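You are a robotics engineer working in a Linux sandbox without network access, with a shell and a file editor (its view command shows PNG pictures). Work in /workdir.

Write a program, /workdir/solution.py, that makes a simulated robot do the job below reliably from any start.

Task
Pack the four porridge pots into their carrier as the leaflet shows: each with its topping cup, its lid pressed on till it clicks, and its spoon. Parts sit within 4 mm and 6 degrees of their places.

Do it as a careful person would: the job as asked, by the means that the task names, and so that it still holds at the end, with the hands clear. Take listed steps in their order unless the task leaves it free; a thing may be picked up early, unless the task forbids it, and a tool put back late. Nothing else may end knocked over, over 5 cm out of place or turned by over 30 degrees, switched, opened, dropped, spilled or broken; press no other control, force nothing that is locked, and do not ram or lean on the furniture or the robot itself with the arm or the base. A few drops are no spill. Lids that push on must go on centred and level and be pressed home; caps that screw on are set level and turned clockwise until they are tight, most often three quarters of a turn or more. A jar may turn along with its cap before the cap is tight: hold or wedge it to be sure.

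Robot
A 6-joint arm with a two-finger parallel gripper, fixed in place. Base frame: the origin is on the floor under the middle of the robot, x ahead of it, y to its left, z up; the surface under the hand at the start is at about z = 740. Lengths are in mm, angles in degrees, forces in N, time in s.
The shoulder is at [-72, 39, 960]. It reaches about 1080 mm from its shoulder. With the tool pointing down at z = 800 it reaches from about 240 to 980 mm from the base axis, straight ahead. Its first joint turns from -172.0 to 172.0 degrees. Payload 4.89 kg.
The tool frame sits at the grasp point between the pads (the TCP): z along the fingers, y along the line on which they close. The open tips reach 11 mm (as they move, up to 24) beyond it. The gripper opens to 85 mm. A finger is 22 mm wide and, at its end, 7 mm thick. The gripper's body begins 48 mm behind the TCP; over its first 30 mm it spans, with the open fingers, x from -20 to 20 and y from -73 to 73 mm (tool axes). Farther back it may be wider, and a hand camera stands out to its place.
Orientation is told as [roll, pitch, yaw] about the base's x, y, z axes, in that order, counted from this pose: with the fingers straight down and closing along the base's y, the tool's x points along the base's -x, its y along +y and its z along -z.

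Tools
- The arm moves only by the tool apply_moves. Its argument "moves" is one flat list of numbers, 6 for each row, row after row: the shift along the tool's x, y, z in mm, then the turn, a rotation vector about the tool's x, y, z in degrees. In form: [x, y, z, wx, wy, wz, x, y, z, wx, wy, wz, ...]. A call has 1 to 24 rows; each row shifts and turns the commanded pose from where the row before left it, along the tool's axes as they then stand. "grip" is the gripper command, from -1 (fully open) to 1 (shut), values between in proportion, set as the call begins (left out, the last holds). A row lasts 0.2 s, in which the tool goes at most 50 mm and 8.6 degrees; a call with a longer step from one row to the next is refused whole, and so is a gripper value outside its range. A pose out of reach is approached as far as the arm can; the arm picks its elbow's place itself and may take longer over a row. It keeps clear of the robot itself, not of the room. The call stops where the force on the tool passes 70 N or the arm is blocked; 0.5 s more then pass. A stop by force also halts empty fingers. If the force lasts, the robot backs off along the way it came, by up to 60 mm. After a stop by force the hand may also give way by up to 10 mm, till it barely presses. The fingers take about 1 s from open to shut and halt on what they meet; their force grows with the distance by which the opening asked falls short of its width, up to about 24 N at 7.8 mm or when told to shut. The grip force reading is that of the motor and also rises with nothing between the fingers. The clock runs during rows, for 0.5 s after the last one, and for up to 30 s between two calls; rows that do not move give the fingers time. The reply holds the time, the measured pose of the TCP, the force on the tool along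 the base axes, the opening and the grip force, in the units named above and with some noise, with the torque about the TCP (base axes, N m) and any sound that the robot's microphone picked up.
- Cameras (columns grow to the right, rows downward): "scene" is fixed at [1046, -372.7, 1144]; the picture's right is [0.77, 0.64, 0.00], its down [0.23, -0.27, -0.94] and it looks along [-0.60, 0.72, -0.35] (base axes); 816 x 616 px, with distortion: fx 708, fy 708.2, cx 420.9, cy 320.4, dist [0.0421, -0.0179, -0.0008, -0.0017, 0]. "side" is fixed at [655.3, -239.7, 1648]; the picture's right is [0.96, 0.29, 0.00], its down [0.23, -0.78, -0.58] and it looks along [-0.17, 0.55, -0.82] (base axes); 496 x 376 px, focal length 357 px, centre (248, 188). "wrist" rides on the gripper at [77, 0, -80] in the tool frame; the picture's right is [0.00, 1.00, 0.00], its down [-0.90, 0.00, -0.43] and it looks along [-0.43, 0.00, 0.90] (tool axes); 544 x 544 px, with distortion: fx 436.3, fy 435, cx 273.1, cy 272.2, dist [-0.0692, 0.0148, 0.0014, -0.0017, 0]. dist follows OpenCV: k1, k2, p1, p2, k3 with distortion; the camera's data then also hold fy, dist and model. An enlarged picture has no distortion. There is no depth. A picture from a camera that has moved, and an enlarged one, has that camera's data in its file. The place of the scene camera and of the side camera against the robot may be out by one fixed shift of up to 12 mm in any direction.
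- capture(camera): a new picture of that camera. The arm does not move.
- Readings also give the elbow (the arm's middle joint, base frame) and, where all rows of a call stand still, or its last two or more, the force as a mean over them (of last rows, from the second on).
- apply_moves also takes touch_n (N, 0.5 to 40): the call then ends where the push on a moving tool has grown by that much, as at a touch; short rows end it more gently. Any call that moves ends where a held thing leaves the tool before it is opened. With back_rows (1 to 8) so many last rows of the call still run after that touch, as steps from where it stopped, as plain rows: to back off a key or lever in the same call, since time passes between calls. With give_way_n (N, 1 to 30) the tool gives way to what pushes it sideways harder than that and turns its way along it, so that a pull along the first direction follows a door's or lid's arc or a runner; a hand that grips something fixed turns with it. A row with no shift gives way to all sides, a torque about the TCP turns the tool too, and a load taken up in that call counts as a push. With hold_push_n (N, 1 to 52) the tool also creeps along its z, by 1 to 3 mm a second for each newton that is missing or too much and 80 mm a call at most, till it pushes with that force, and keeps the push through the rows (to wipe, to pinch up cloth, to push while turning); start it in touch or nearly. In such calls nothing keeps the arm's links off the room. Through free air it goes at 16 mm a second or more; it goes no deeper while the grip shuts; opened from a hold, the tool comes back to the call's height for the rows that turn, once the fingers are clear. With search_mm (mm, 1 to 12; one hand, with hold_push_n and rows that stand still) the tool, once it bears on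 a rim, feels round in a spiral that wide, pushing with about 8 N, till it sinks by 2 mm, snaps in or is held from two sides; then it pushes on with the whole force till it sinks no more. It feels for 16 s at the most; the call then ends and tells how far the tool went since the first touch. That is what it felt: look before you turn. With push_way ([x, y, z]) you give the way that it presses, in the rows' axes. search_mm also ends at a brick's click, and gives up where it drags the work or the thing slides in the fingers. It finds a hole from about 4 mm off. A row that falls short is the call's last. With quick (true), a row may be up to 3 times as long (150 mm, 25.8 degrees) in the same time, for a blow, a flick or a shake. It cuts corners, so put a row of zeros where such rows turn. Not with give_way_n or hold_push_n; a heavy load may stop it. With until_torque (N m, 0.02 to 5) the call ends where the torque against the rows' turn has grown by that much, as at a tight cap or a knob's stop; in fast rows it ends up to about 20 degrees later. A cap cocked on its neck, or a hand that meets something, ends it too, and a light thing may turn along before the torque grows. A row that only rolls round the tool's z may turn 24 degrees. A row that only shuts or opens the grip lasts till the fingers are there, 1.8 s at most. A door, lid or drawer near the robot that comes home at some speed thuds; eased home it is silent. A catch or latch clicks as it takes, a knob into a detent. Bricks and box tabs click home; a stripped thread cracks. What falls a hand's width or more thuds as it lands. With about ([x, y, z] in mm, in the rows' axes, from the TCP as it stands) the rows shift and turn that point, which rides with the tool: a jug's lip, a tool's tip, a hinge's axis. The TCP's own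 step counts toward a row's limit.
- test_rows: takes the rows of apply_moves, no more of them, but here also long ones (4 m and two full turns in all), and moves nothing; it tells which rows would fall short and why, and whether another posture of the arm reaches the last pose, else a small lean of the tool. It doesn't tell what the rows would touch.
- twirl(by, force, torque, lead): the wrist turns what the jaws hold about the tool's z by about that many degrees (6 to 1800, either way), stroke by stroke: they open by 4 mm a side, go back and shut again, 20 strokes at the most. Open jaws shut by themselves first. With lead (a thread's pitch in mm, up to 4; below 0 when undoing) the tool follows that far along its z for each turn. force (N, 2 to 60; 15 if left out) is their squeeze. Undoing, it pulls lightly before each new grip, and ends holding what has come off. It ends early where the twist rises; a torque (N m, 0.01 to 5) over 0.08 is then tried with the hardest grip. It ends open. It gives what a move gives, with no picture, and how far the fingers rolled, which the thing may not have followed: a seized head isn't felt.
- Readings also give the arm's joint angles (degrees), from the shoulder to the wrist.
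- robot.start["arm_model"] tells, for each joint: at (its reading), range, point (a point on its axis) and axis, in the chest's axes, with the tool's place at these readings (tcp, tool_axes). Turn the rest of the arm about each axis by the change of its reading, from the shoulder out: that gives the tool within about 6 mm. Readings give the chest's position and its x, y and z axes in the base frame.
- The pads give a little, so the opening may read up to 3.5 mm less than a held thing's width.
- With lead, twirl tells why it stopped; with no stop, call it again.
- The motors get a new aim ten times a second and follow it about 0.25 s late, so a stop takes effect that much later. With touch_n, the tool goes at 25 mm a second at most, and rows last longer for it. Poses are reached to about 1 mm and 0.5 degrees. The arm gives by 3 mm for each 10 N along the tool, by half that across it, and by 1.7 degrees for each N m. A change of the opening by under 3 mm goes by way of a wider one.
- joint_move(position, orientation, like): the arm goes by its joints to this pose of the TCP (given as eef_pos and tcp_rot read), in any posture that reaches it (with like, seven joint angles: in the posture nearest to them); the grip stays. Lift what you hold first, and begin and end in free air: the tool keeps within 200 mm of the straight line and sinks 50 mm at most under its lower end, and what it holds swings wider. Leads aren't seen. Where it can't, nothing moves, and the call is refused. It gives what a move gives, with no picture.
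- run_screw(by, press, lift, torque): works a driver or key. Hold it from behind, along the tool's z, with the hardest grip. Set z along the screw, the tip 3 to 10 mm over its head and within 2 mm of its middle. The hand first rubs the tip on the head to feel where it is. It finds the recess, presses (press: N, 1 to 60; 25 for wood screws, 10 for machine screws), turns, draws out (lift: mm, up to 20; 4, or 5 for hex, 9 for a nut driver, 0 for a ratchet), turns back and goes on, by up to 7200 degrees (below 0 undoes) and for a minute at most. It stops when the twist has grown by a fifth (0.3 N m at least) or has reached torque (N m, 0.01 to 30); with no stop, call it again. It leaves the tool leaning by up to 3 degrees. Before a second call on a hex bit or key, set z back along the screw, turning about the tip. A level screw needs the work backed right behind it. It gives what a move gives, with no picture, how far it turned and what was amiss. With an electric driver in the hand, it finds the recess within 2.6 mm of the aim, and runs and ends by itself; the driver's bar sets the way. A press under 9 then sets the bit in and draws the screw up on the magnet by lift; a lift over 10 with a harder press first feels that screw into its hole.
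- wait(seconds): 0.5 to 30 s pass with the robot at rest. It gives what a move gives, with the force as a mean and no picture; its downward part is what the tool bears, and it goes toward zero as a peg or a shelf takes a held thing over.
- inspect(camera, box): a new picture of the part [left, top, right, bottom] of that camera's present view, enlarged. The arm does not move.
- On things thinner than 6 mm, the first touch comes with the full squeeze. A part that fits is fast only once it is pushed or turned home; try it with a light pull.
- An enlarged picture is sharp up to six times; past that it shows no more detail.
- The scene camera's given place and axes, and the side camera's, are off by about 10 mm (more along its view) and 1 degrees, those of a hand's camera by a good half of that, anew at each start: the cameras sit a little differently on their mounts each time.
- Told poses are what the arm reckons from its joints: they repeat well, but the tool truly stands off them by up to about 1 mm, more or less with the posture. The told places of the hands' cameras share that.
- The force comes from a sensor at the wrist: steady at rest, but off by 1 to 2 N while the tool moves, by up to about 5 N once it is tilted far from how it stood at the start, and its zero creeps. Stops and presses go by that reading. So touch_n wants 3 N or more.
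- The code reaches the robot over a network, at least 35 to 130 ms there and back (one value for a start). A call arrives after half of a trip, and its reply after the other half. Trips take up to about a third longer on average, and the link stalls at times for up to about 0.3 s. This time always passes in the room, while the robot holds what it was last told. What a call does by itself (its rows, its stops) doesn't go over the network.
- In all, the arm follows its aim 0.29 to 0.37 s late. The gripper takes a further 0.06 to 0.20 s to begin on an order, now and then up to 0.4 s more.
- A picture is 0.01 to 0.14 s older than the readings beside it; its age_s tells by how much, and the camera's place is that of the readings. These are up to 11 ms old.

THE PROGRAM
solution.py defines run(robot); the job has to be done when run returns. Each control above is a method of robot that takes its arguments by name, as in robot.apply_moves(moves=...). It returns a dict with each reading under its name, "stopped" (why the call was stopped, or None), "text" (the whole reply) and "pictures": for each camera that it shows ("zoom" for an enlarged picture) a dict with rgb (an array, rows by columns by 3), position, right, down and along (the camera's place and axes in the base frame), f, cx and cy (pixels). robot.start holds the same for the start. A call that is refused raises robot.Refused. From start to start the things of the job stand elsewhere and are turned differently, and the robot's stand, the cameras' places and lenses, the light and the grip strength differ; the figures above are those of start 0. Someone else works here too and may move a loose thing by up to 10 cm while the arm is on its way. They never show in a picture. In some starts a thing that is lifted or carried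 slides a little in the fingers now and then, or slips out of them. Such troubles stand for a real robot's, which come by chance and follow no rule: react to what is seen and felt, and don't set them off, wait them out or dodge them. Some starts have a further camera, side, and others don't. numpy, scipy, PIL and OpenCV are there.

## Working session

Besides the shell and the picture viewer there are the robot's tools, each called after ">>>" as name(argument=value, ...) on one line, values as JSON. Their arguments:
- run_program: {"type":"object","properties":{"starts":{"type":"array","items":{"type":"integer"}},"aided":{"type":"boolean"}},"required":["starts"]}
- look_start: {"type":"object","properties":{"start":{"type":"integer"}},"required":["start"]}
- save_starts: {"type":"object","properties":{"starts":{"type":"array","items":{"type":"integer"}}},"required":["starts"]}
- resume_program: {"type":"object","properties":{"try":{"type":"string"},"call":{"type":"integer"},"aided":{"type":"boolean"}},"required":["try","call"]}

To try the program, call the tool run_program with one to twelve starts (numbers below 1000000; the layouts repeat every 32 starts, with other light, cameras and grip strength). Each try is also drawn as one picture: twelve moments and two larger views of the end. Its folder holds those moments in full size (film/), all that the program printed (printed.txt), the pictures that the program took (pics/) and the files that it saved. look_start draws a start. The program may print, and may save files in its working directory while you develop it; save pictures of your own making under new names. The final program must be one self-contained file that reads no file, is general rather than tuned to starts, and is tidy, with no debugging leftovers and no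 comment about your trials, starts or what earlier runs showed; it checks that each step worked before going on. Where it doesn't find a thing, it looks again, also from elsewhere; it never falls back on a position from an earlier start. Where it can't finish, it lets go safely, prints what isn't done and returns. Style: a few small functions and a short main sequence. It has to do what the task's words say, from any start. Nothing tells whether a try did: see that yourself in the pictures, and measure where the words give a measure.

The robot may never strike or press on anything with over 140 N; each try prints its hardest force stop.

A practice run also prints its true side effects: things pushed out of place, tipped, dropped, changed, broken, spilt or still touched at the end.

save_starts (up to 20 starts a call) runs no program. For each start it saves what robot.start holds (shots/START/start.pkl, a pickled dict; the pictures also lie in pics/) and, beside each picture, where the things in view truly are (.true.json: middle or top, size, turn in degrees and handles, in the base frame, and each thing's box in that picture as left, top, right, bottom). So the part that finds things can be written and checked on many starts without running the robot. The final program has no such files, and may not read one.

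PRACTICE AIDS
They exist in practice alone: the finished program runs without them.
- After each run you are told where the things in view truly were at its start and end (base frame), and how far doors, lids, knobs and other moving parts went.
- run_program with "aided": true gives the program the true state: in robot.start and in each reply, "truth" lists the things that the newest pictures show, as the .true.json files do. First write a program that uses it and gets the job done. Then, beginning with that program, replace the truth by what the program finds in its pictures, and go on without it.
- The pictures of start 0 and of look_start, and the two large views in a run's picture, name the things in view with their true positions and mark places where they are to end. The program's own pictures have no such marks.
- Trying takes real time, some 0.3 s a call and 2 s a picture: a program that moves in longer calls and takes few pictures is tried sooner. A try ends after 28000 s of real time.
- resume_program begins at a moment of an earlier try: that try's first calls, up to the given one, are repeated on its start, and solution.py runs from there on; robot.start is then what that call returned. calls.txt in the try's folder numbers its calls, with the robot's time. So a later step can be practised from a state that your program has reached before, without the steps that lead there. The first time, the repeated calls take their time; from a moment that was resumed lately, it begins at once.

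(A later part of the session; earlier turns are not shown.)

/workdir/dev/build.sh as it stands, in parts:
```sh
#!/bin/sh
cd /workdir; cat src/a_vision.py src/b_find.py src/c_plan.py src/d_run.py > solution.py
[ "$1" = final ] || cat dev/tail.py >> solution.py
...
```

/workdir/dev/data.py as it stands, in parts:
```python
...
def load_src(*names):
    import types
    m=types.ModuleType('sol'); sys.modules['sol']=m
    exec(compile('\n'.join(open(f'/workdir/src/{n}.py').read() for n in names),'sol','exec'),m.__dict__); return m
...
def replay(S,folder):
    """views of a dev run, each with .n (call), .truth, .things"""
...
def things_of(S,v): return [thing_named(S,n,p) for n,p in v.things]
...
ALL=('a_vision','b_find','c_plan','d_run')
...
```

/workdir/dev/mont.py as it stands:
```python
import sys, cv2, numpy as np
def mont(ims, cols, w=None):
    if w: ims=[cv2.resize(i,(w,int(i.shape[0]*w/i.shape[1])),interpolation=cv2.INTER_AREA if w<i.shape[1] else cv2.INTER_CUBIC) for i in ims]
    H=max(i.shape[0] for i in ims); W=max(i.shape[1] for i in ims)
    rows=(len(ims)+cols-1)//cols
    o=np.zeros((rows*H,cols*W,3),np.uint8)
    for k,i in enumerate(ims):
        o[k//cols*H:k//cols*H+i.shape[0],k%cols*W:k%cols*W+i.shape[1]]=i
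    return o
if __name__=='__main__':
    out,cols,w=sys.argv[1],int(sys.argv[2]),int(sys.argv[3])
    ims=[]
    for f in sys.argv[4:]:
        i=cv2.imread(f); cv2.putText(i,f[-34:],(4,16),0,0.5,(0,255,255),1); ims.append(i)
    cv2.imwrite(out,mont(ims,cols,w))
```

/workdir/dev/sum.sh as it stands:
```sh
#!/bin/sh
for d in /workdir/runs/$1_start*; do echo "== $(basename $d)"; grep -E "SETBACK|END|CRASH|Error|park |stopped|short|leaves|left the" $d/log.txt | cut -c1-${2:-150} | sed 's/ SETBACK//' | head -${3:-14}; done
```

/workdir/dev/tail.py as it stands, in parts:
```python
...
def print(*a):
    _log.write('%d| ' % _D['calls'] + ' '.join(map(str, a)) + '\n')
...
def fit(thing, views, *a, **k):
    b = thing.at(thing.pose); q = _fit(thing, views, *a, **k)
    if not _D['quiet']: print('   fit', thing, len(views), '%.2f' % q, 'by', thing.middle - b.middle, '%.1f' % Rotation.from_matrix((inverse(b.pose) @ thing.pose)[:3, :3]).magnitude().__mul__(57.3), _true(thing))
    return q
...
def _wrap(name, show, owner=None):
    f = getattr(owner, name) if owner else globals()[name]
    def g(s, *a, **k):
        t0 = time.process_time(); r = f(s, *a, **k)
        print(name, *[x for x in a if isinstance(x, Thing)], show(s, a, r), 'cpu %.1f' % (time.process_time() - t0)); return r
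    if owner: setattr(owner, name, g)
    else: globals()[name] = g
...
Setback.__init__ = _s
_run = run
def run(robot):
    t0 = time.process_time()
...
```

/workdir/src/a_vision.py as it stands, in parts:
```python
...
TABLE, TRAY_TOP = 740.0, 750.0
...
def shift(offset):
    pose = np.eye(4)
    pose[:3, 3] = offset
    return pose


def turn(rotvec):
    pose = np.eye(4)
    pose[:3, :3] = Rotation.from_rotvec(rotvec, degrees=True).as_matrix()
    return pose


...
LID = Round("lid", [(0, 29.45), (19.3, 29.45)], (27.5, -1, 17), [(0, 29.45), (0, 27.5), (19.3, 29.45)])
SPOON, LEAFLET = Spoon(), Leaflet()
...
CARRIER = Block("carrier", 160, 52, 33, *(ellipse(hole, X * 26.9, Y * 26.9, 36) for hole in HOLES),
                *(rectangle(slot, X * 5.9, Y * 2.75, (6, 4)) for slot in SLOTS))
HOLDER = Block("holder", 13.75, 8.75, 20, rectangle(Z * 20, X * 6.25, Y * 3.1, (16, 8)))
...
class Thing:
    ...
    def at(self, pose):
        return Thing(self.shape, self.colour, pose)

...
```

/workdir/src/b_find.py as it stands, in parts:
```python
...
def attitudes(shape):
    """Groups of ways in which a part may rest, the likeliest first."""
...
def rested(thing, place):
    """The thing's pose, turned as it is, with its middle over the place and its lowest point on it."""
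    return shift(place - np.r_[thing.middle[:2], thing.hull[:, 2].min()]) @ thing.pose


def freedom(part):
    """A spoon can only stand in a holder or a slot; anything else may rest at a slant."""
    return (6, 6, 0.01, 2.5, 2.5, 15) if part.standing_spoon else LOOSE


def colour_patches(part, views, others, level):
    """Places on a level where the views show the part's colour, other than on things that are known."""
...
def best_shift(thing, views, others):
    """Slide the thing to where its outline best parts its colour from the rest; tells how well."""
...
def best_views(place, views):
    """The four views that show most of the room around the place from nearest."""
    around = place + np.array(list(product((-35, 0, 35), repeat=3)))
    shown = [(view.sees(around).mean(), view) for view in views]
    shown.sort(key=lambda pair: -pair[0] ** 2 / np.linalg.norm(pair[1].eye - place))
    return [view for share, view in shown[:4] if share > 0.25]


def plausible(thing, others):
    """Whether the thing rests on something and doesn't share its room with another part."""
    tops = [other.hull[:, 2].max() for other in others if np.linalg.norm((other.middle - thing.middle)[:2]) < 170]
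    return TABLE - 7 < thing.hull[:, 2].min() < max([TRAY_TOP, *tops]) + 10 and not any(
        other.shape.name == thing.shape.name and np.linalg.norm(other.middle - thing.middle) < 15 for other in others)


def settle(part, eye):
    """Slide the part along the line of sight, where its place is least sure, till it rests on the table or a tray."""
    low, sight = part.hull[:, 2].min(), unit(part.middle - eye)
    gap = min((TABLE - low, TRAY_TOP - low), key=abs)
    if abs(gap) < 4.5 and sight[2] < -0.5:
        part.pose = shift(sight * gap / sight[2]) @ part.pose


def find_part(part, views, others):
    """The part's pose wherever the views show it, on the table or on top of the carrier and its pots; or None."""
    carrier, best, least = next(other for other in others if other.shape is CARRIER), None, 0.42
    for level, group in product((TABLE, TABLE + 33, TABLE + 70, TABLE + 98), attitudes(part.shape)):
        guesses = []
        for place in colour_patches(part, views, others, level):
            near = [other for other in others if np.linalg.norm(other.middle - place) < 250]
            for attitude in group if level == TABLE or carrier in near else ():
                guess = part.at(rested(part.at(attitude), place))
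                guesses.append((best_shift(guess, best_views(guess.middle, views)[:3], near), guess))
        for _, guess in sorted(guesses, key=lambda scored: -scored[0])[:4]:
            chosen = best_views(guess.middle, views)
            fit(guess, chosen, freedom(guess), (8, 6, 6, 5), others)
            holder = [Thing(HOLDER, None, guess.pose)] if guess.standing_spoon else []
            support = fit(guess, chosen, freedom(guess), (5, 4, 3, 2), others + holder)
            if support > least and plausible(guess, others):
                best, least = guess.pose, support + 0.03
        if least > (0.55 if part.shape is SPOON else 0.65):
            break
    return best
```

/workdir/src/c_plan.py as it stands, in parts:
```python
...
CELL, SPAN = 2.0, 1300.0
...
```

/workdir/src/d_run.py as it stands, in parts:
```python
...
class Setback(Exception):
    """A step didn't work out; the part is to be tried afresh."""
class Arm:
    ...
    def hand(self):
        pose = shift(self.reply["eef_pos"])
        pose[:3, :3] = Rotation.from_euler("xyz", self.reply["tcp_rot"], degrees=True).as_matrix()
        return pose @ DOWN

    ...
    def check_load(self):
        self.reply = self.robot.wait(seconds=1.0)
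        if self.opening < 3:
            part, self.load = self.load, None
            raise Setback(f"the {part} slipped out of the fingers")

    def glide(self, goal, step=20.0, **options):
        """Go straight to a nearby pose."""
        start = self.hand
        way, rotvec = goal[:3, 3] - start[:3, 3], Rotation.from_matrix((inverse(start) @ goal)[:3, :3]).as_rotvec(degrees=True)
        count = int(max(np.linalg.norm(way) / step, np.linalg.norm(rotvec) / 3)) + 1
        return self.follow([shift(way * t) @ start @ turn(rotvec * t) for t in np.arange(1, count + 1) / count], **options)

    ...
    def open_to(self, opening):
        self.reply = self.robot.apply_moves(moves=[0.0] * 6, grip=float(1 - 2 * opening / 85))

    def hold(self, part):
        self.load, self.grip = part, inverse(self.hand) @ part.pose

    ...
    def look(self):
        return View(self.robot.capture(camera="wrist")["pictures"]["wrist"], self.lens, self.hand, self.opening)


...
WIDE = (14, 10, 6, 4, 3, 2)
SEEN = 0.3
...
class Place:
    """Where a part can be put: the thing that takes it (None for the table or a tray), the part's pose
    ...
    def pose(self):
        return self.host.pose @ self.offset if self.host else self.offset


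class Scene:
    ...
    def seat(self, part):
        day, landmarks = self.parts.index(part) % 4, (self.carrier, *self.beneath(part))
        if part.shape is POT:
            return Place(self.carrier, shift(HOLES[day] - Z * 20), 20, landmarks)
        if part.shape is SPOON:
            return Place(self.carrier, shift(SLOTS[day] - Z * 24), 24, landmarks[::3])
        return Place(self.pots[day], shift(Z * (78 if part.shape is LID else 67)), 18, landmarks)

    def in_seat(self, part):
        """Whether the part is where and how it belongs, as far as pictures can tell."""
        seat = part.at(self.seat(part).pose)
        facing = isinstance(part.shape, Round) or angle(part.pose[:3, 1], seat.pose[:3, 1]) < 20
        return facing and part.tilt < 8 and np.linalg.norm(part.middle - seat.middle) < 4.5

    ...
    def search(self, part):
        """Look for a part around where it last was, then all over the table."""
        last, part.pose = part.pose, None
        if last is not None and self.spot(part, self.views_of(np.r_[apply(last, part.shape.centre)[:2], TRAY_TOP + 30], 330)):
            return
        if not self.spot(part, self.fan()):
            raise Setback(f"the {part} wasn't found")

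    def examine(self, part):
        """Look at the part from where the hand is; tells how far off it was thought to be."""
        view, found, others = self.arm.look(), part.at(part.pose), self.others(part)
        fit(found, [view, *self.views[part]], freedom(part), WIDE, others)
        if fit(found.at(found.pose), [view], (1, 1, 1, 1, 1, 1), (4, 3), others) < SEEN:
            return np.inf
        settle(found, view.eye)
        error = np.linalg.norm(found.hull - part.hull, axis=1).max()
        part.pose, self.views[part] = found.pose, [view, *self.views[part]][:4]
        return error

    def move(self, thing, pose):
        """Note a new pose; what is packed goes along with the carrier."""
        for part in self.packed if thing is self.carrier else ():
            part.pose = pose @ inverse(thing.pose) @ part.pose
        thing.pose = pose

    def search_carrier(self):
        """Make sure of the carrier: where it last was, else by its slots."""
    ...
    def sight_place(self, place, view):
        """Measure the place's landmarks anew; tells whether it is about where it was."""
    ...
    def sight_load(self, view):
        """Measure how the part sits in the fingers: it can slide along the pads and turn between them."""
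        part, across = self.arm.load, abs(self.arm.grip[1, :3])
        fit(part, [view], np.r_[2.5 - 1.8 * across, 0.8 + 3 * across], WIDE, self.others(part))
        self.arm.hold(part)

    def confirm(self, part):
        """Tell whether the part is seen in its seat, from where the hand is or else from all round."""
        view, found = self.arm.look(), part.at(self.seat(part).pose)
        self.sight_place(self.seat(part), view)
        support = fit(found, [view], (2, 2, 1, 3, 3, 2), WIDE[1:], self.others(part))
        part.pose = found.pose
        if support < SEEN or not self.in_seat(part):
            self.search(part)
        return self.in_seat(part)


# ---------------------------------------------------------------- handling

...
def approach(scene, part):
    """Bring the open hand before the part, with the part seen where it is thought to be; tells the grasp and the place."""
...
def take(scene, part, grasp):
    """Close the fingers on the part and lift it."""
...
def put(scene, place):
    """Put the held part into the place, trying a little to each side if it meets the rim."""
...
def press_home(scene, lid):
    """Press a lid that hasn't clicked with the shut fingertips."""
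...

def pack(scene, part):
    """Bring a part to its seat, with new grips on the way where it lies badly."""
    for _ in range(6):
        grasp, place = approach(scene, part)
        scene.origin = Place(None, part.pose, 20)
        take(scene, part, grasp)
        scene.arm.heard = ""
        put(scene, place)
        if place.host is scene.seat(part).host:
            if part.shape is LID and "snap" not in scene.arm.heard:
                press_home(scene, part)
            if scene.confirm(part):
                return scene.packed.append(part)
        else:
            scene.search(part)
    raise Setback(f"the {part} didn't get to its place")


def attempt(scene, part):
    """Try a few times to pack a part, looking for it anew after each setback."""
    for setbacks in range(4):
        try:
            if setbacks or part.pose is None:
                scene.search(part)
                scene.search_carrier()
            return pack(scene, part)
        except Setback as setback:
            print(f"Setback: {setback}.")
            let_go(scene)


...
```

```bash
cd /workdir && sh dev/sum.sh 019 && sed -n 1,140p runs/019_start17/log.txt | cut -c1-170
```

```text
== 019_start12
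296| END packed 16 cpu 68
== 019_start14
50|    mv {} [286.4, 702.3, 866.3] F [-0.4, 0.2, -0.6] w 0.0 stopped in row 5: the held thing left the tool; the commanded pose is now the measured on
51| the yellow pot slipped out of the fingers
297| END packed 16 cpu 26
== 019_start17
81| the blue pot wasn't between the fingers
297| END packed 16 cpu 26
9|    fit None carrier 4 0.95 by [-0.   0.1  0. ] 0.1 ERR [0.7 0.3 0.5] tilt 0/0
9|    fit None carrier 4 0.95 by [ 0. -0. -0.] 0.0 ERR [0.7 0.3 0.5] tilt 0/0
29|    fit None carrier 14 0.96 by [-0. -0.  0.] 0.1 ERR [0.7 0.3 0.5] tilt 0/0
29| spot red pot [470.7 703.7 792.9] tilt 0 ERR [ 0.7 -0.3  0.9] tilt 0/0 cpu 0.7
29| spot yellow pot [400.2 891.4 783.5] tilt 0 ERR [ 0.2 -0.6  1.5] tilt 0/0 cpu 0.4
29| spot green pot [316.7 757.3 793. ] tilt 0 ERR [0.7 0.3 1. ] tilt 0/0 cpu 0.5
29| spot blue pot [446.6 585.1 782.9] tilt 0 ERR [0.6 0.1 0.9] tilt 0/0 cpu 0.6
29| spot hazelnut cup [262.9 497.  754. ] tilt 1 ERR [ 0.9 -0.   0. ] tilt 1/0 cpu 0.4
29| spot chocolate cup [798.7 405.7 764.1] tilt 3 ERR [0.7 0.7 0.1] tilt 3/0 cpu 0.4
29| spot raspberry cup [244.5 694.9 763.8] tilt 2 ERR [ 0.5 -0.1 -0.2] tilt 2/0 cpu 0.3
29| spot banana cup [767.6  13.5 754.7] tilt 2 ERR [0.6 0.5 0.7] tilt 2/0 cpu 0.5
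29| spot red lid [637.  273.4 759.4] tilt 0 ERR [ 1.   0.4 -0.6] tilt 0/0 cpu 0.3
29| spot yellow lid [801.9 200.3 759.4] tilt 2 ERR [ 0.9  0.3 -0.6] tilt 2/0 cpu 0.2
29| spot green lid [916.9 345.4 749.6] tilt 0 ERR [ 0.9  0.4 -0.4] tilt 0/0 cpu 0.3
29| spot blue lid [704.1 326.4 759.5] tilt 0 ERR [68.1 53.4 -0.5] tilt 0/0 cpu 0.3
29| spot red spoon [248.3 570.3 804.5] tilt 0 ERR [0.3 0.3 0.5] tilt 0/0 cpu 1.0
29| spot yellow spoon [177.6 640.7 804.5] tilt 1 ERR [ 0.6 -0.3  0.5] tilt 1/0 cpu 0.4
29| spot green spoon [601.6 217.  804.5] tilt 0 ERR [-0.4 -0.   0.5] tilt 0/0 cpu 0.7
29| spot blue spoon [672.1 146.1 804.5] tilt 0 ERR [0.1 0.1 0.5] tilt 0/0 cpu 0.4
29|    fit None tray 14 0.70 by [ 1.8 -0.4 -0. ] 0.2 
29|    fit None tray 14 0.32 by [-7.2  8.5 -0. ] 0.0 
29|    fit None tray 14 0.34 by [ 5.3 -1.5 -0. ] 1.5 
29|    fit None tray 14 0.70 by [ 2.5 -2.4 -0. ] 1.5 
29|    fit None tray 14 0.31 by [-0.8 -0.1 -0. ] 1.5 
29|    fit None tray 14 0.72 by [-0.2  3.  -0. ] 1.2 
29|    fit None tray 14 0.72 by [-3.1  2.8 -0. ] 2.1 
29|    fit None tray 14 0.33 by [-8.3 12.  -0. ] 1.1 
29| survey lens [ 4.9 -2.2  6. ] fixtures l h t h t h t h t cpu 11.6
29| plan red pot lean 0 w 57 slant 0/0 roll -10/-9 stretch 713/696 to carrier tilt 0 cpu 0.2
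31|    fit red pot 4 0.73 by [ 0.3  0.4 -0.3] 0.1 ERR [1.  0.1 0.7] tilt 0/0
31|    fit red pot 1 0.75 by [ 0.1 -0.   0.5] 0.1 ERR [1.1 0.1 1.1] tilt 0/0
31| examine red pot 0.7 cpu 0.1
32|    mv {'touch_n': 5} [471.5, 703.3, 830.5] F [-0.5, 0.8, 0.7] w 72.5
33|    fit red pot 5 0.74 by [-0.2 -0.2  0. ] 0.1 ERR [ 0.9 -0.   0.6] tilt 0/0
33|    fit red pot 1 0.80 by [-0.1 -0.1  0. ] 0.1 ERR [ 0.8 -0.1  0.6] tilt 0/0
33| examine red pot 0.3 cpu 0.2
34|    mv {'touch_n': 5} [470.6, 704.6, 830.9] F [-0.3, 0.8, -0.1] w 72.5
35|    mv {'grip': 1.0} [470.7, 704.6, 831.2] F [-0.8, 0.5, 0.2] w 57.4
38|    fit red pot 1 0.77 by [ 0.4 -0.1  0.5] 0.1 ERR [1.2 0.4 0.7] tilt 0/0
38|    fit None carrier 1 0.74 by [ 0.2 -0.3  0. ] 0.0 ERR [ 0.9 -0.   0.5] tilt 0/0
39|    mv {'touch_n': 5} [673.0, 511.0, 866.2] F [0.0, 1.2, -0.3] w 57.4
40|    mv {'touch_n': 5} [673.7, 509.7, 856.3] F [-0.5, 0.6, -0.7] w 57.4
41|    mv {'touch_n': 7} [672.5, 511.7, 833.9] F [-0.5, 1.0, 0.9] w 57.4
42| lower True off [0.6 1.1 0.2] cpu 0.0
43|    mv {'grip': -0.61} [672.5, 511.6, 833.8] F [-0.4, 0.5, 0.5] w 68.5
45|    fit None carrier 1 0.73 by [-0.1  0.3  0. ] 0.0 ERR [0.8 0.3 0.5] tilt 0/0
45|    fit red pot 1 0.79 by [-0.5  1.2  0.4] 0.3 ERR [ 0.5  0.3 -0.1] tilt 0/0
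45| confirm red pot True off [-0.4  0.9  0.4] tilt 0.2 cpu 0.1
45| plan yellow pot lean 24 w 57 slant 24/24 roll -9/-10 stretch 753/516 to carrier tilt 0 cpu 0.2
47|    fit yellow pot 4 0.82 by [ 0.3  0.3 -0.2] 0.1 ERR [ 0.5 -0.3  1.3] tilt 0/0
47|    fit yellow pot 1 0.85 by [0. 0. 0.] 0.0 ERR [ 0.5 -0.2  1.3] tilt 0/0
47| examine yellow pot 1.5 cpu 0.1
48|    mv {'touch_n': 5} [399.4, 890.6, 819.6] F [0.7, 1.2, 1.3] w 72.5
49|    fit yellow pot 5 0.82 by [-0.3 -0.4  0.4] 0.0 ERR [ 0.4 -0.1  1. ] tilt 0/0
49|    fit yellow pot 1 0.80 by [-0.1  0.  -0.1] 0.0 ERR [ 0.3 -0.   0.9] tilt 0/0
49| examine yellow pot 0.2 cpu 0.1
50|    mv {'touch_n': 5} [400.3, 890.6, 821.1] F [0.2, 0.5, 1.0] w 72.5
51|    mv {'grip': 1.0} [400.3, 890.6, 821.4] F [0.2, 1.1, 0.8] w 56.7
54|    fit yellow pot 1 0.80 by [ 0.  -0.5  0.4] 0.1 ERR [ 0.8 -0.3  0.5] tilt 0/0
54|    fit None carrier 1 0.71 by [ 0.1 -0.1  0. ] 0.0 ERR [0.9 0.2 0.5] tilt 0/0
55|    mv {'touch_n': 5} [610.6, 460.8, 865.4] F [0.5, 1.2, 0.7] w 56.7
56|    mv {'touch_n': 5} [610.8, 460.8, 857.2] F [0.9, 0.8, 0.5] w 56.7
57|    mv {'touch_n': 7} [610.3, 460.5, 834.3] F [-0.2, 0.7, 1.7] w 56.7
58| lower True off [-0.6  0.2  0.3] cpu 0.0
59|    mv {'grip': -0.59} [610.4, 460.5, 834.3] F [0.1, 0.6, 1.2] w 67.6
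61|    fit None carrier 1 0.75 by [0.1 0.5 0. ] 0.0 ERR [1.  0.7 0.5] tilt 0/0
61|    fit yellow pot 1 0.82 by [-0.6  0.2  0.6] 0.2 ERR [0.5 0.8 0.1] tilt 0/0
61| confirm yellow pot True off [-0.8 -0.3  0.6] tilt 0.2 cpu 0.1
61| plan green pot lean 0 w 57 slant 0/0 roll -8/-11 stretch 699/541 to carrier tilt 0 cpu 0.2
63|    fit green pot 4 0.75 by [-0.   0.2 -0.1] 0.1 ERR [0.7 0.5 0.9] tilt 0/0
63|    fit green pot 1 0.71 by [0.  0.1 0. ] 0.1 ERR [0.7 0.6 1. ] tilt 0/0
63| examine green pot 0.7 cpu 0.2
64|    mv {'touch_n': 5} [317.4, 757.3, 830.6] F [-1.0, 0.4, 0.5] w 71.6
65|    fit green pot 5 0.75 by [-0.1 -0.1  0.5] 0.1 ERR [0.7 0.6 1.1] tilt 0/0
65|    fit green pot 1 0.76 by [ 0.   0.1 -0. ] 0.1 ERR [0.7 0.7 1.1] tilt 0/0
65| examine green pot 0.3 cpu 0.2
66|    mv {'grip': 1.0} [317.3, 757.3, 830.8] F [-1.4, 0.5, 2.9] w 57.4
69|    fit green pot 1 0.77 by [-0.2 -0.3  0.4] 0.1 ERR [0.6 0.2 0.4] tilt 0/0
69|    fit None carrier 1 0.75 by [-0.3 -0.5  0. ] 0.0 ERR [0.7 0.2 0.5] tilt 0/0
70|    mv {'touch_n': 5} [550.6, 413.4, 865.5] F [-0.3, 1.2, 0.1] w 57.4
71|    mv {'touch_n': 5} [550.5, 413.1, 857.0] F [-0.3, 0.9, -0.2] w 57.4
72|    mv {'touch_n': 7} [550.3, 412.9, 833.6] F [0.3, 0.6, 0.9] w 57.4
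73| lower True off [-0.3  0.3  0.2] cpu 0.0
74|    mv {'grip': -0.61} [550.4, 412.9, 833.7] F [-0.1, 0.6, 0.3] w 68.5
76|    fit None carrier 1 0.79 by [0.2 0.1 0. ] 0.0 ERR [0.9 0.3 0.5] tilt 0/0
76|    fit green pot 1 0.80 by [-0.4  0.4  0.4] 0.2 ERR [ 0.6  0.3 -0.1] tilt 0/0
76| confirm green pot True off [-0.6  0.2  0.4] tilt 0.2 cpu 0.1
76| plan blue pot lean 0 w 57 slant 0/0 roll -14/-12 stretch 598/462 to carrier tilt 0 cpu 0.2
78|    fit blue pot 4 0.80 by [0.  0.1 0.1] 0.0 ERR [0.7 0.1 1. ] tilt 0/0
78|    fit blue pot 1 0.77 by [0.1 0.  0.1] 0.1 ERR [0.8 0.1 1.1] tilt 0/0
78| examine blue pot 0.4 cpu 0.1
79|    mv {'touch_n': 5} [447.4, 585.0, 820.6] F [-1.3, 1.4, 0.5] w 72.5
80|    fit blue pot 5 0.67 by [-0.1 -0.1  0.4] 0.0 ERR [14.7 82.1  1. ] tilt 0/0
80|    fit blue pot 1 0.08 by [ 0.2 -0.3 -0.5] 0.2 ERR [14.8 81.8  0.5] tilt 0/0
80| examine blue pot inf cpu 0.2
81| SETBACK the blue pot wasn't between the fingers
81| Setback: the blue pot wasn't between the fingers.
87| spot blue pot [432.6 503.8 782.8] tilt 0 ERR [0.6 0.8 0.8] tilt 0/0 cpu 0.3
89|    fit None carrier 1 0.82 by [-0.1 -0.1  0. ] 0.0 ERR [0.9 0.2 0.5] tilt 0/0
89| search_carrier [572.9 448.2 756.5] cpu 0.1
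89| plan blue pot lean 0 w 57 slant 0/0 roll -9/-12 stretch 522/462 to carrier tilt 0 cpu 0.2
91|    fit blue pot 4 0.81 by [-0.  -0.1 -0.1] 0.0 ERR [0.5 0.8 0.7] tilt 0/0
91|    fit blue pot 1 0.79 by [-0.1 -0.1  0.1] 0.0 ERR [0.5 0.6 0.8] tilt 0/0
91| examine blue pot 0.3 cpu 0.1
92|    mv {'touch_n': 5} [432.1, 504.5, 820.4] F [0.5, 0.9, 0.3] w 72.5
93|    fit blue pot 5 0.82 by [-0.1  0.   0.3] 0.0 ERR [0.5 0.8 0.8] tilt 0/0
93|    fit blue pot 1 0.81 by [-0.   0.1 -0. ] 0.0 ERR [0.5 0.9 0.8] tilt 0/0
93| examine blue pot 0.1 cpu 0.2
94|    mv {'touch_n': 5} [432.4, 503.3, 820.3] F [-0.2, 0.8, -0.2] w 72.5
95|    mv {'grip': 1.0} [432.2, 503.4, 821.2] F [-0.1, 0.9, -0.2] w 57.7
98|    fit blue pot 1 0.78 by [-0.  -0.2  0. ] 0.1 ERR [0.2 0.1 0.4] tilt 0/0
98|    fit None carrier 1 0.64 by [-0.1  0.   0. ] 0.0 ERR [0.7 0.2 0.5] tilt 0/0
99|    mv {'touch_n': 5} [489.4, 364.2, 866.0] F [-0.8, 0.4, -1.0] w 57.7
100|    mv {'touch_n': 5} [490.1, 363.7, 856.5] F [-0.5, 0.7, -0.5] w 57.7
101|    mv {'touch_n': 7} [489.9, 364.4, 834.4] F [-0.2, 0.3, 1.0] w 57.7
102| lower True off [ 0.8 -0.1  0.2] cpu 0.0
103|    mv {'grip': -0.62} [489.9, 364.4, 834.4] F [-0.9, 0.2, 0.3] w 68.8
105|    fit None carrier 1 0.77 by [-0.4  0.1  0. ] 0.0 ERR [0.4 0.3 0.5] tilt 0/0
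105|    fit blue pot 1 0.79 by [ 0.3  0.5 -0. ] 0.2 ERR [ 0.3  0.8 -0.5] tilt 0/0
105| confirm blue pot True off [ 0.7  0.4 -0. ] tilt 0.2 cpu 0.1
105| plan hazelnut cup lean 12 w 52 slant 11/12 roll -7/-9 stretch 374/645 to pot tilt 0 cpu 0.2
107|    fit hazelnut cup 4 0.73 by [0.1 0.1 0.5] 0.7 ERR [1.  0.  0.5] tilt 1/0
107|    fit hazelnut cup 1 0.71 by [0.  0.1 0. ] 0.2 ERR [1.  0.1 0.5] tilt 0/0
107| examine hazelnut cup 0.6 cpu 0.1
108|    mv {'touch_n': 5} [261.4, 493.9, 780.8] F [-0.6, 1.2, 0.8] w 68.8
109|    fit hazelnut cup 5 0.77 by [-0.  -0.   0.2] 0.5 ERR [1.1 0.2 0.4] tilt 0/0
109|    fit hazelnut cup 1 0.76 by [-0.  -0.1  0.1] 0.1 ERR [1.  0.1 0.5] tilt 0/0
109| examine hazelnut cup 0.5 cpu 0.1
110|    mv {'grip': 1.0} [261.4, 493.8, 781.0] F [-0.3, 1.2, 0.5] w 51.1
113|    fit hazelnut cup 1 0.73 by [-0.3 -0.4  0.1] 0.2 ERR [0.3 0.6 0.8] tilt 0/0
113|    fit None carrier 1 0.62 by [0.4 0.  0. ] 0.1 ERR [0.7 0.3 0.5] tilt 0/0
113|    fit red pot 1 0.76 by [-0.1  0.1 -0. ] 0.0 ERR [ 0.5  0.1 -0.1] tilt 0/0
114|    mv {'touch_n': 5} [669.0, 509.4, 891.3] F [0.3, 0.7, -0.3] w 51.1
115|    mv {'touch_n': 5} [669.1, 509.3, 882.2] F [0.4, 0.9, -0.2] w 51.1
116|    mv {'touch_n': 7} [669.3, 509.0, 861.3] F [-1.1, 0.7, 6.1] w 51.1
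116| lower True off [-0.2  0.   0. ] cpu 0.0
117|    mv {'grip': -0.46} [669.2, 508.9, 861.3] F [-0.9, 0.7, 0.9] w 62.0
119|    fit None carrier 1 0.65 by [0. 0. 0.] 0.1 ERR [0.8 0.3 0.5] tilt 0/0
119|    fit red pot 1 0.67 by [-0.  -0.1  0. ] 0.0 ERR [ 0.4  0.2 -0.1] tilt 0/0
119|    fit hazelnut cup 1 0.75 by [-0.3 -0.4  0.1] 0.2 ERR [ 0.3 -0.1  0.4] tilt 0/0
```

View /workdir/view/a.png

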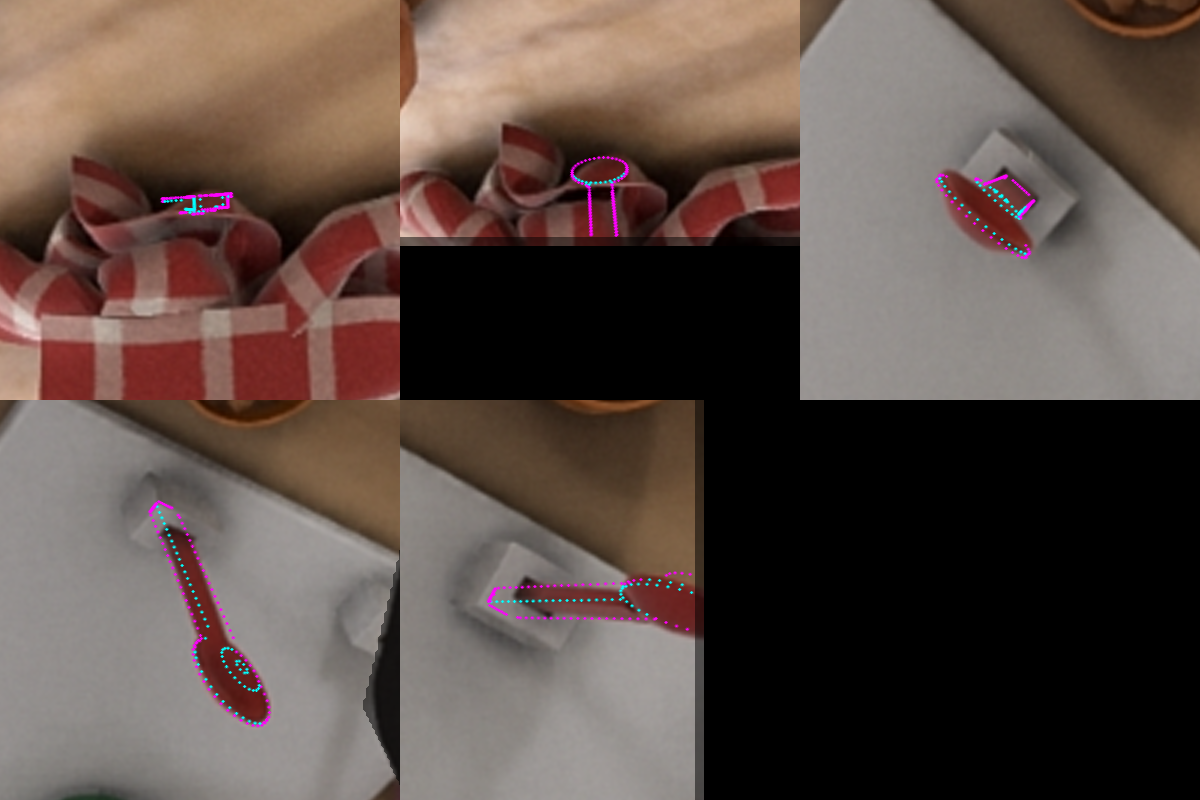

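View /workdir/runs/019_start17/film.png

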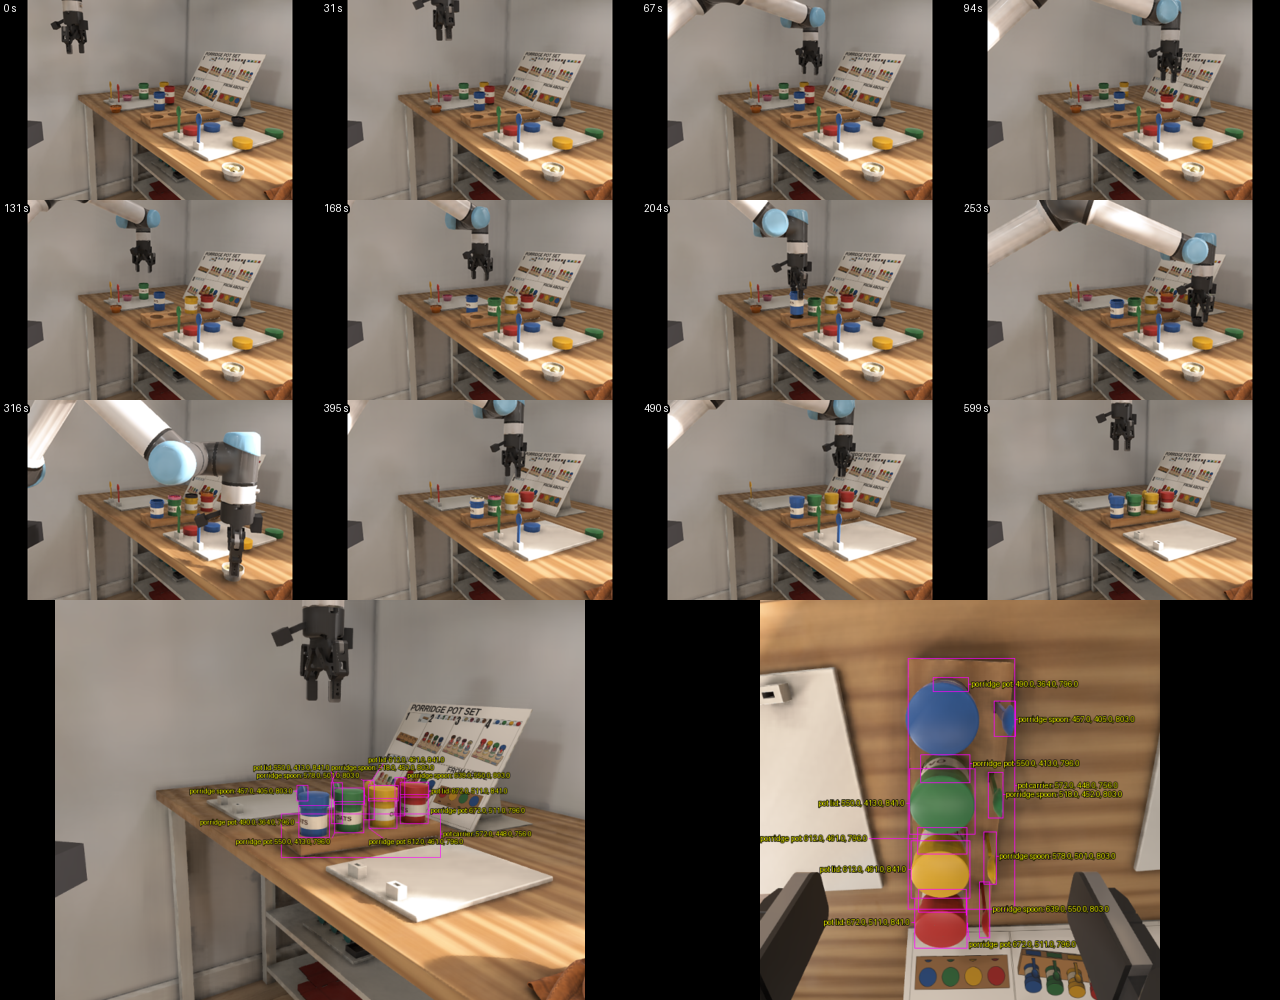

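```bash
cd /workdir && cat > dev/t21.py <<'EOF'
from data import *
S=load_src(*ALL); np.set_printoptions(suppress=True,precision=2,linewidth=200)
import re
for folder in sys.argv[1:]:
    ns,get=replay(S,folder); L=open(folder+'/log.txt').read()
    out=[]
    for m in re.finditer(r'(\d+)\| examine (\w+ spoon)',L):
        v=get(int(m[1])); T=things_of(S,v); p=[t for t in T if str(t)==m[2]][0]; o=[t for t in T if t is not p]
        r=[]
        for by in (0,180):
            f=p.at(p.pose@S.turn(S.Z*by)); r.append(S.fit(f,[v],S.freedom(f),S.WIDE,o))
        out.append('%.2f/%.2f'%tuple(r))
    print(folder,*out)
EOF
cd dev && python3 t21.py ../runs/019_start1{2,4,7} ../runs/014_start{2,3,5} 2>&1 | tail
```

```text
../runs/019_start12 0.75/0.59 0.76/0.63 0.75/0.53 0.74/0.60 0.64/0.51 0.71/0.58 0.75/0.54 0.77/0.58
../runs/019_start14 0.75/0.59 0.79/0.57 0.77/0.56 0.76/0.53 0.57/0.34 0.66/0.58 0.75/0.55 0.80/0.55
../runs/019_start17 0.75/0.49 0.78/0.56 0.73/0.54 0.78/0.55 0.77/0.55 0.82/0.56 0.75/0.56 0.77/0.59
../runs/014_start2
../runs/014_start3
../runs/014_start5
```

```bash
cd /workdir && python3 - <<'EOF'
import re
p='src/d_run.py'; s=open(p).read()
old=s[s.index('    def examine(self, part):'):s.index('    def move(self, thing, pose):')]
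new='''    def examine(self, part):
        """Look at the part from where the hand is; tells how far off it was thought to be.
        From here it also shows which way a standing spoon faces."""
        view, others, best, least = self.arm.look(), self.others(part), None, SEEN
        for by in (0, 180) if part.standing_spoon else (0,):
            found = part.at(part.pose @ turn(Z * by))
            fit(found, [view, *self.views[part]], freedom(part), WIDE, others)
            support = fit(found.at(found.pose), [view], (1, 1, 1, 1, 1, 1), (4, 3), others)
            if support > least:
                best, least = found, support + 0.03
        if best is None:
            return np.inf
        settle(best, view.eye)
        error = np.linalg.norm(best.hull - part.hull, axis=1).max()
        part.pose, self.views[part] = best.pose, [view, *self.views[part]][:4]
        return error

'''
s=s.replace(old,new)
old=s[s.index('    def confirm(self, part):'):s.index('# ---------------------------------------------------------------- handling')]
new='''    def check_seat(self, part):
        """Measure a part that was put into its seat, from where the hand is or else from all round."""
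        view, found = self.arm.look(), part.at(self.seat(part).pose)
        self.sight_place(self.seat(part), view)
        support = fit(found, [view], (2, 2, 1, 3, 3, 2), WIDE[1:], self.others(part))
        part.pose = found.pose
        if support < SEEN or not self.in_seat(part):
            self.search(part)


'''
s=s.replace(old,new)
old=s[s.index('def pack(scene, part):'):s.index('def attempt(scene, part):')]
new='''def pack(scene, part):
    """Bring a part to its seat, with new grips on the way where it lies badly."""
    for _ in range(6):
        if scene.in_seat(part):
            if part.shape is LID and "snap" not in scene.arm.heard:
                press_home(scene, part)
            return scene.packed.append(part)
        grasp, place = approach(scene, part)
        take(scene, part, grasp)
        put(scene, place)
        if place.host is scene.seat(part).host:
            scene.check_seat(part)
        else:
            scene.search(part)
    raise Setback(f"the {part} didn't get to its place")


'''
s=s.replace(old,new)
s=s.replace('''    arm.hold(part)
    arm.glide(shift(Z * 35) @ arm.hand, 10)''','''    scene.origin, arm.heard = Place(None, part.pose, 20), ""
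    arm.hold(part)
    arm.glide(shift(Z * 35) @ arm.hand, 10)''')
open(p,'w').write(s)
p='src/b_find.py'; s=open(p).read()
old=s[s.index('            if support > least and plausible(guess, others):'):]
new='''            if support > least and plausible(guess, others):
                best, least = guess.pose, support
        if least > (0.55 if part.shape is SPOON else 0.65):
            break
        least += 0.08 if best is not before else 0
    return best
'''
print(old)
EOF
grep -n "confirm" dev/tail.py
```

```text
            if support > least and plausible(guess, others):
                best, least = guess.pose, support + 0.03
        if least > (0.55 if part.shape is SPOON else 0.65):
            break
    return best

72:_wrap('confirm', lambda s, a, r: '%s off %s tilt %.1f' % (r, a[0].middle - a[0].at(s.seat(a[0]).pose).middle, a[0].tilt), Scene)
```

```bash
cd /workdir && python3 - <<'EOF'
p='src/b_find.py'; s=open(p).read()
old=s[s.index('    carrier, best, least = next(other'):]
new='''    carrier, found = next(other for other in others if other.shape is CARRIER), []
    for level, (rank, group) in product((TABLE, TABLE + 33, TABLE + 70, TABLE + 98), enumerate(attitudes(part.shape))):
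        guesses = []
        for place in colour_patches(part, views, others, level):
            near = [other for other in others if np.linalg.norm(other.middle - place) < 250]
            for attitude in group if level == TABLE or carrier in near else ():
                guess = part.at(rested(part.at(attitude), place))
                guesses.append((best_shift(guess, best_views(guess.middle, views)[:3], near), guess))
        for _, guess in sorted(guesses, key=lambda scored: -scored[0])[:4]:
            chosen = best_views(guess.middle, views)
            fit(guess, chosen, freedom(guess), (8, 6, 6, 5), others)
            holder = [Thing(HOLDER, None, guess.pose)] if guess.standing_spoon else []
            support = fit(guess, chosen, freedom(guess), (5, 4, 3, 2), others + holder)
            if support > 0.42 and plausible(guess, others):
                found.append((support - 0.05 * rank, support, guess.pose))
        if any(support > (0.55 if part.shape is SPOON else 0.65) for _, support, _ in found):
            break
    return max(found, key=lambda entry: entry[0])[2] if found else None
'''
s=s.replace(old,new); open(p,'w').write(s)
p='dev/tail.py'; s=open(p).read()
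s=s.replace("""_wrap('confirm', lambda s, a, r: '%s off %s tilt %.1f' % (r, a[0].middle""","""_wrap('check_seat', lambda s, a, r: '%s off %s tilt %.1f' % (s.in_seat(a[0]), a[0].middle""")
s=s.replace("_run = run\n","""_follow = Arm.follow; _dropped = set()
def _f(s, poses, **o):
    if s.load and sys._getframe(1).f_code.co_name == 'travel' and str(s.load) not in _dropped and any(k in str(s.load) for k in _DROP):
        _dropped.add(str(s.load)); rng = np.random.default_rng(int(abs(s.hand[:3, 3].sum()) * 100))
        pts = np.array([p[:3, 3] for p in poses]); d = np.r_[0, np.cumsum(np.linalg.norm(np.diff(pts, axis=0), axis=1))]
        k = max(1, int(np.searchsorted(d, d[-1] * rng.uniform(*_SPAN))) - 2); load = s.load
        _follow(s, poses[:k]); s.load = None
        if _TILT: s.glide(shift(Z * 25) @ s.hand @ turn(Y * _TILT)); 
        else: _follow(s, poses[k:k + 3] or poses[-1:], grip=1 - 2 * (s.opening + 12) / 85)
        if _TILT: s.open_to(s.opening + 12)
        print('INJECT', load, (s.hand @ s.grip)[:3, 3]); s.glide(shift(Z * 50) @ s.hand); s.open_to(0); s.load = load; s.check_load()
    return _follow(s, poses, **o)
Arm.follow = _f
_run = run
""")
open(p,'w').write(s)
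open('dev/build.sh','w').write('''#!/bin/sh
# DROP="'spoon','red pot'" SPAN=0,1 TILT=0 sh dev/build.sh   drops these parts on purpose
cd /workdir; cat src/a_vision.py src/b_find.py src/c_plan.py src/d_run.py > solution.py
if [ "$1" != final ]; then cat dev/tail.py >> solution.py; echo "_DROP, _SPAN, _TILT = [$DROP], (${SPAN:-0,1}), ${TILT:-0}" >> solution.py; fi
python3 -c "import ast;ast.parse(open('/workdir/solution.py').read())"; wc -l solution.py
''')
open('dev/sum.sh','w').write('''#!/bin/sh
for d in /workdir/runs/$1_start*; do echo "== $(basename $d)"; grep -E "SETBACK|END|CRASH|Error|INJECT|stopped|short|leaves|left the|to None|to holder|press_home" $d/log.txt | cut -c1-${2:-150} | sed 's/ SETBACK//' | head -${3:-14}; done
''')
EOF
DROP="'spoon'" sh dev/build.sh
```

```text
1367 solution.py
```

>>> run_program(starts=[18,19], aided=true)

```text
start 18: the program ran to its end; ended at 1161 s after 487 calls; force stops 0; side effects: none; picture: runs/020_start18/film.png
truly, at the start (base frame, mm): pot carrier middle [463.0, 573.0, 756.0], turned -45.0 degrees; porridge pot middle [265.0, 487.0, 782.0], turned 65.0 degrees; hazelnut cup middle [297.0, 751.0, 764.0], turned 132.0 degrees; porridge spoon middle [180.0, 641.0, 804.0], turned -39.0 degrees; porridge pot middle [149.0, 843.0, 792.0], turned 32.0 degrees; chocolate cup middle [745.0, 298.0, 764.0], turned -11.0 degrees; porridge spoon middle [102.0, 703.0, 804.0], turned -39.0 degrees; porridge pot middle [255.0, 933.0, 792.0], turned -25.0 degrees; raspberry cup middle [300.0, 594.0, 754.0], turned 122.0 degrees; porridge spoon middle [531.0, 288.0, 804.0], turned -45.0 degrees; porridge pot middle [338.0, 841.0, 792.0], turned -9.0 degrees; banana cup middle [513.0, 226.0, 754.0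], turned -64.0 degrees; porridge spoon middle [602.0, 217.0, 804.0], turned -45.0 degrees; pot lid middle [636.0, 566.0, 750.0], turned 28.0 degrees; pot lid middle [460.0, 370.0, 750.0], turned 155.0 degrees; pot lid middle [566.0, 340.0, 760.0], turned 145.0 degrees
truly, at the end (base frame, mm): pot carrier middle [463.0, 573.0, 756.0], turned -45.0 degrees; porridge pot middle [390.0, 667.0, 796.0], turned 70.0 degrees; hazelnut cup middle [390.0, 668.0, 834.0], turned 127.0 degrees; porridge spoon middle [352.0, 628.0, 803.0], turned -43.0 degrees; porridge pot middle [445.0, 611.0, 796.0], turned 37.0 degrees; chocolate cup middle [445.0, 610.0, 834.0], turned 14.0 degrees; porridge spoon middle [258.0, 577.0, 743.0], turned -29.0 degrees; porridge pot middle [500.0, 556.0, 796.0], turned -40.0 degrees; raspberry cup middle [500.0, 556.0, 834.0], turned 158.0 degrees; porridge spoon middle [587.0, 346.0, 752.0], turned -54.0 degrees; porridge pot middle [556.0, 501.0, 796.0], turned -43.0 degrees; banana cup middle [556.0, 500.0, 834.0], turned 1.0 degrees; porridge spoon middle [575.0, 441.0, 744.0], turned -44.0 degrees; pot lid middle [390.0, 667.0, 841.0], turned -27.0 degrees; pot lid middle [445.0, 611.0, 841.0], turned -70.0 degrees; pot lid middle [500.0, 556.0, 841.0], turned 150.0 degrees

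start 19: the program ran to its end; ended at 879 s after 379 calls; force stops 0; side effects: none; picture: runs/020_start19/film.png
truly, at the start (base frame, mm): pot carrier middle [503.0, 613.0, 756.0], turned -48.0 degrees; porridge pot middle [583.0, 699.0, 782.0], turned -78.0 degrees; hazelnut cup middle [279.0, 721.0, 764.0], turned -135.0 degrees; porridge spoon middle [213.0, 677.0, 804.0], turned -45.0 degrees; porridge pot middle [260.0, 588.0, 782.0], turned -9.0 degrees; chocolate cup middle [737.0, 207.0, 759.0], turned 164.0 degrees; porridge spoon middle [142.0, 747.0, 804.0], turned -45.0 degrees; porridge pot middle [258.0, 882.0, 792.0], turned -176.0 degrees; raspberry cup middle [135.0, 958.0, 754.0], turned -46.0 degrees; porridge spoon middle [583.0, 320.0, 804.0], turned -50.0 degrees; porridge pot middle [350.0, 930.0, 792.0], turned -75.0 degrees; banana cup middle [340.0, 518.0, 754.0], turned -175.0 degrees; porridge spoon middle [647.0, 243.0, 804.0], turned -50.0 degrees; pot lid middle [511.0, 340.0, 755.0], turned 52.0 degrees; pot lid middle [804.0, 257.0, 756.0], turned 50.0 degrees; pot lid middle [856.0, 420.0, 760.0], turned -62.0 degrees
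truly, at the end (base frame, mm): pot carrier middle [503.0, 613.0, 756.0], turned -48.0 degrees; porridge pot middle [435.0, 710.0, 796.0], turned -75.0 degrees; hazelnut cup middle [434.0, 709.0, 834.0], turned -103.0 degrees; porridge spoon middle [397.0, 676.0, 803.0], turned -48.0 degrees; porridge pot middle [487.0, 652.0, 796.0], turned 13.0 degrees; chocolate cup middle [488.0, 652.0, 834.0], turned -160.0 degrees; porridge spoon middle [451.0, 619.0, 803.0], turned -47.0 degrees; porridge pot middle [539.0, 594.0, 796.0], turned 166.0 degrees; raspberry cup middle [539.0, 594.0, 834.0], turned -63.0 degrees; porridge spoon middle [451.0, 511.0, 743.0], turned -35.0 degrees; porridge pot middle [592.0, 536.0, 796.0], turned -62.0 degrees; banana cup middle [593.0, 537.0, 834.0], turned 167.0 degrees; porridge spoon middle [555.0, 504.0, 803.0], turned -47.0 degrees; pot lid middle [435.0, 710.0, 841.0], turned 54.0 degrees; pot lid middle [487.0, 652.0, 841.0], turned 82.0 degrees; pot lid middle [539.0, 594.0, 841.0], turned -40.0 degrees
```

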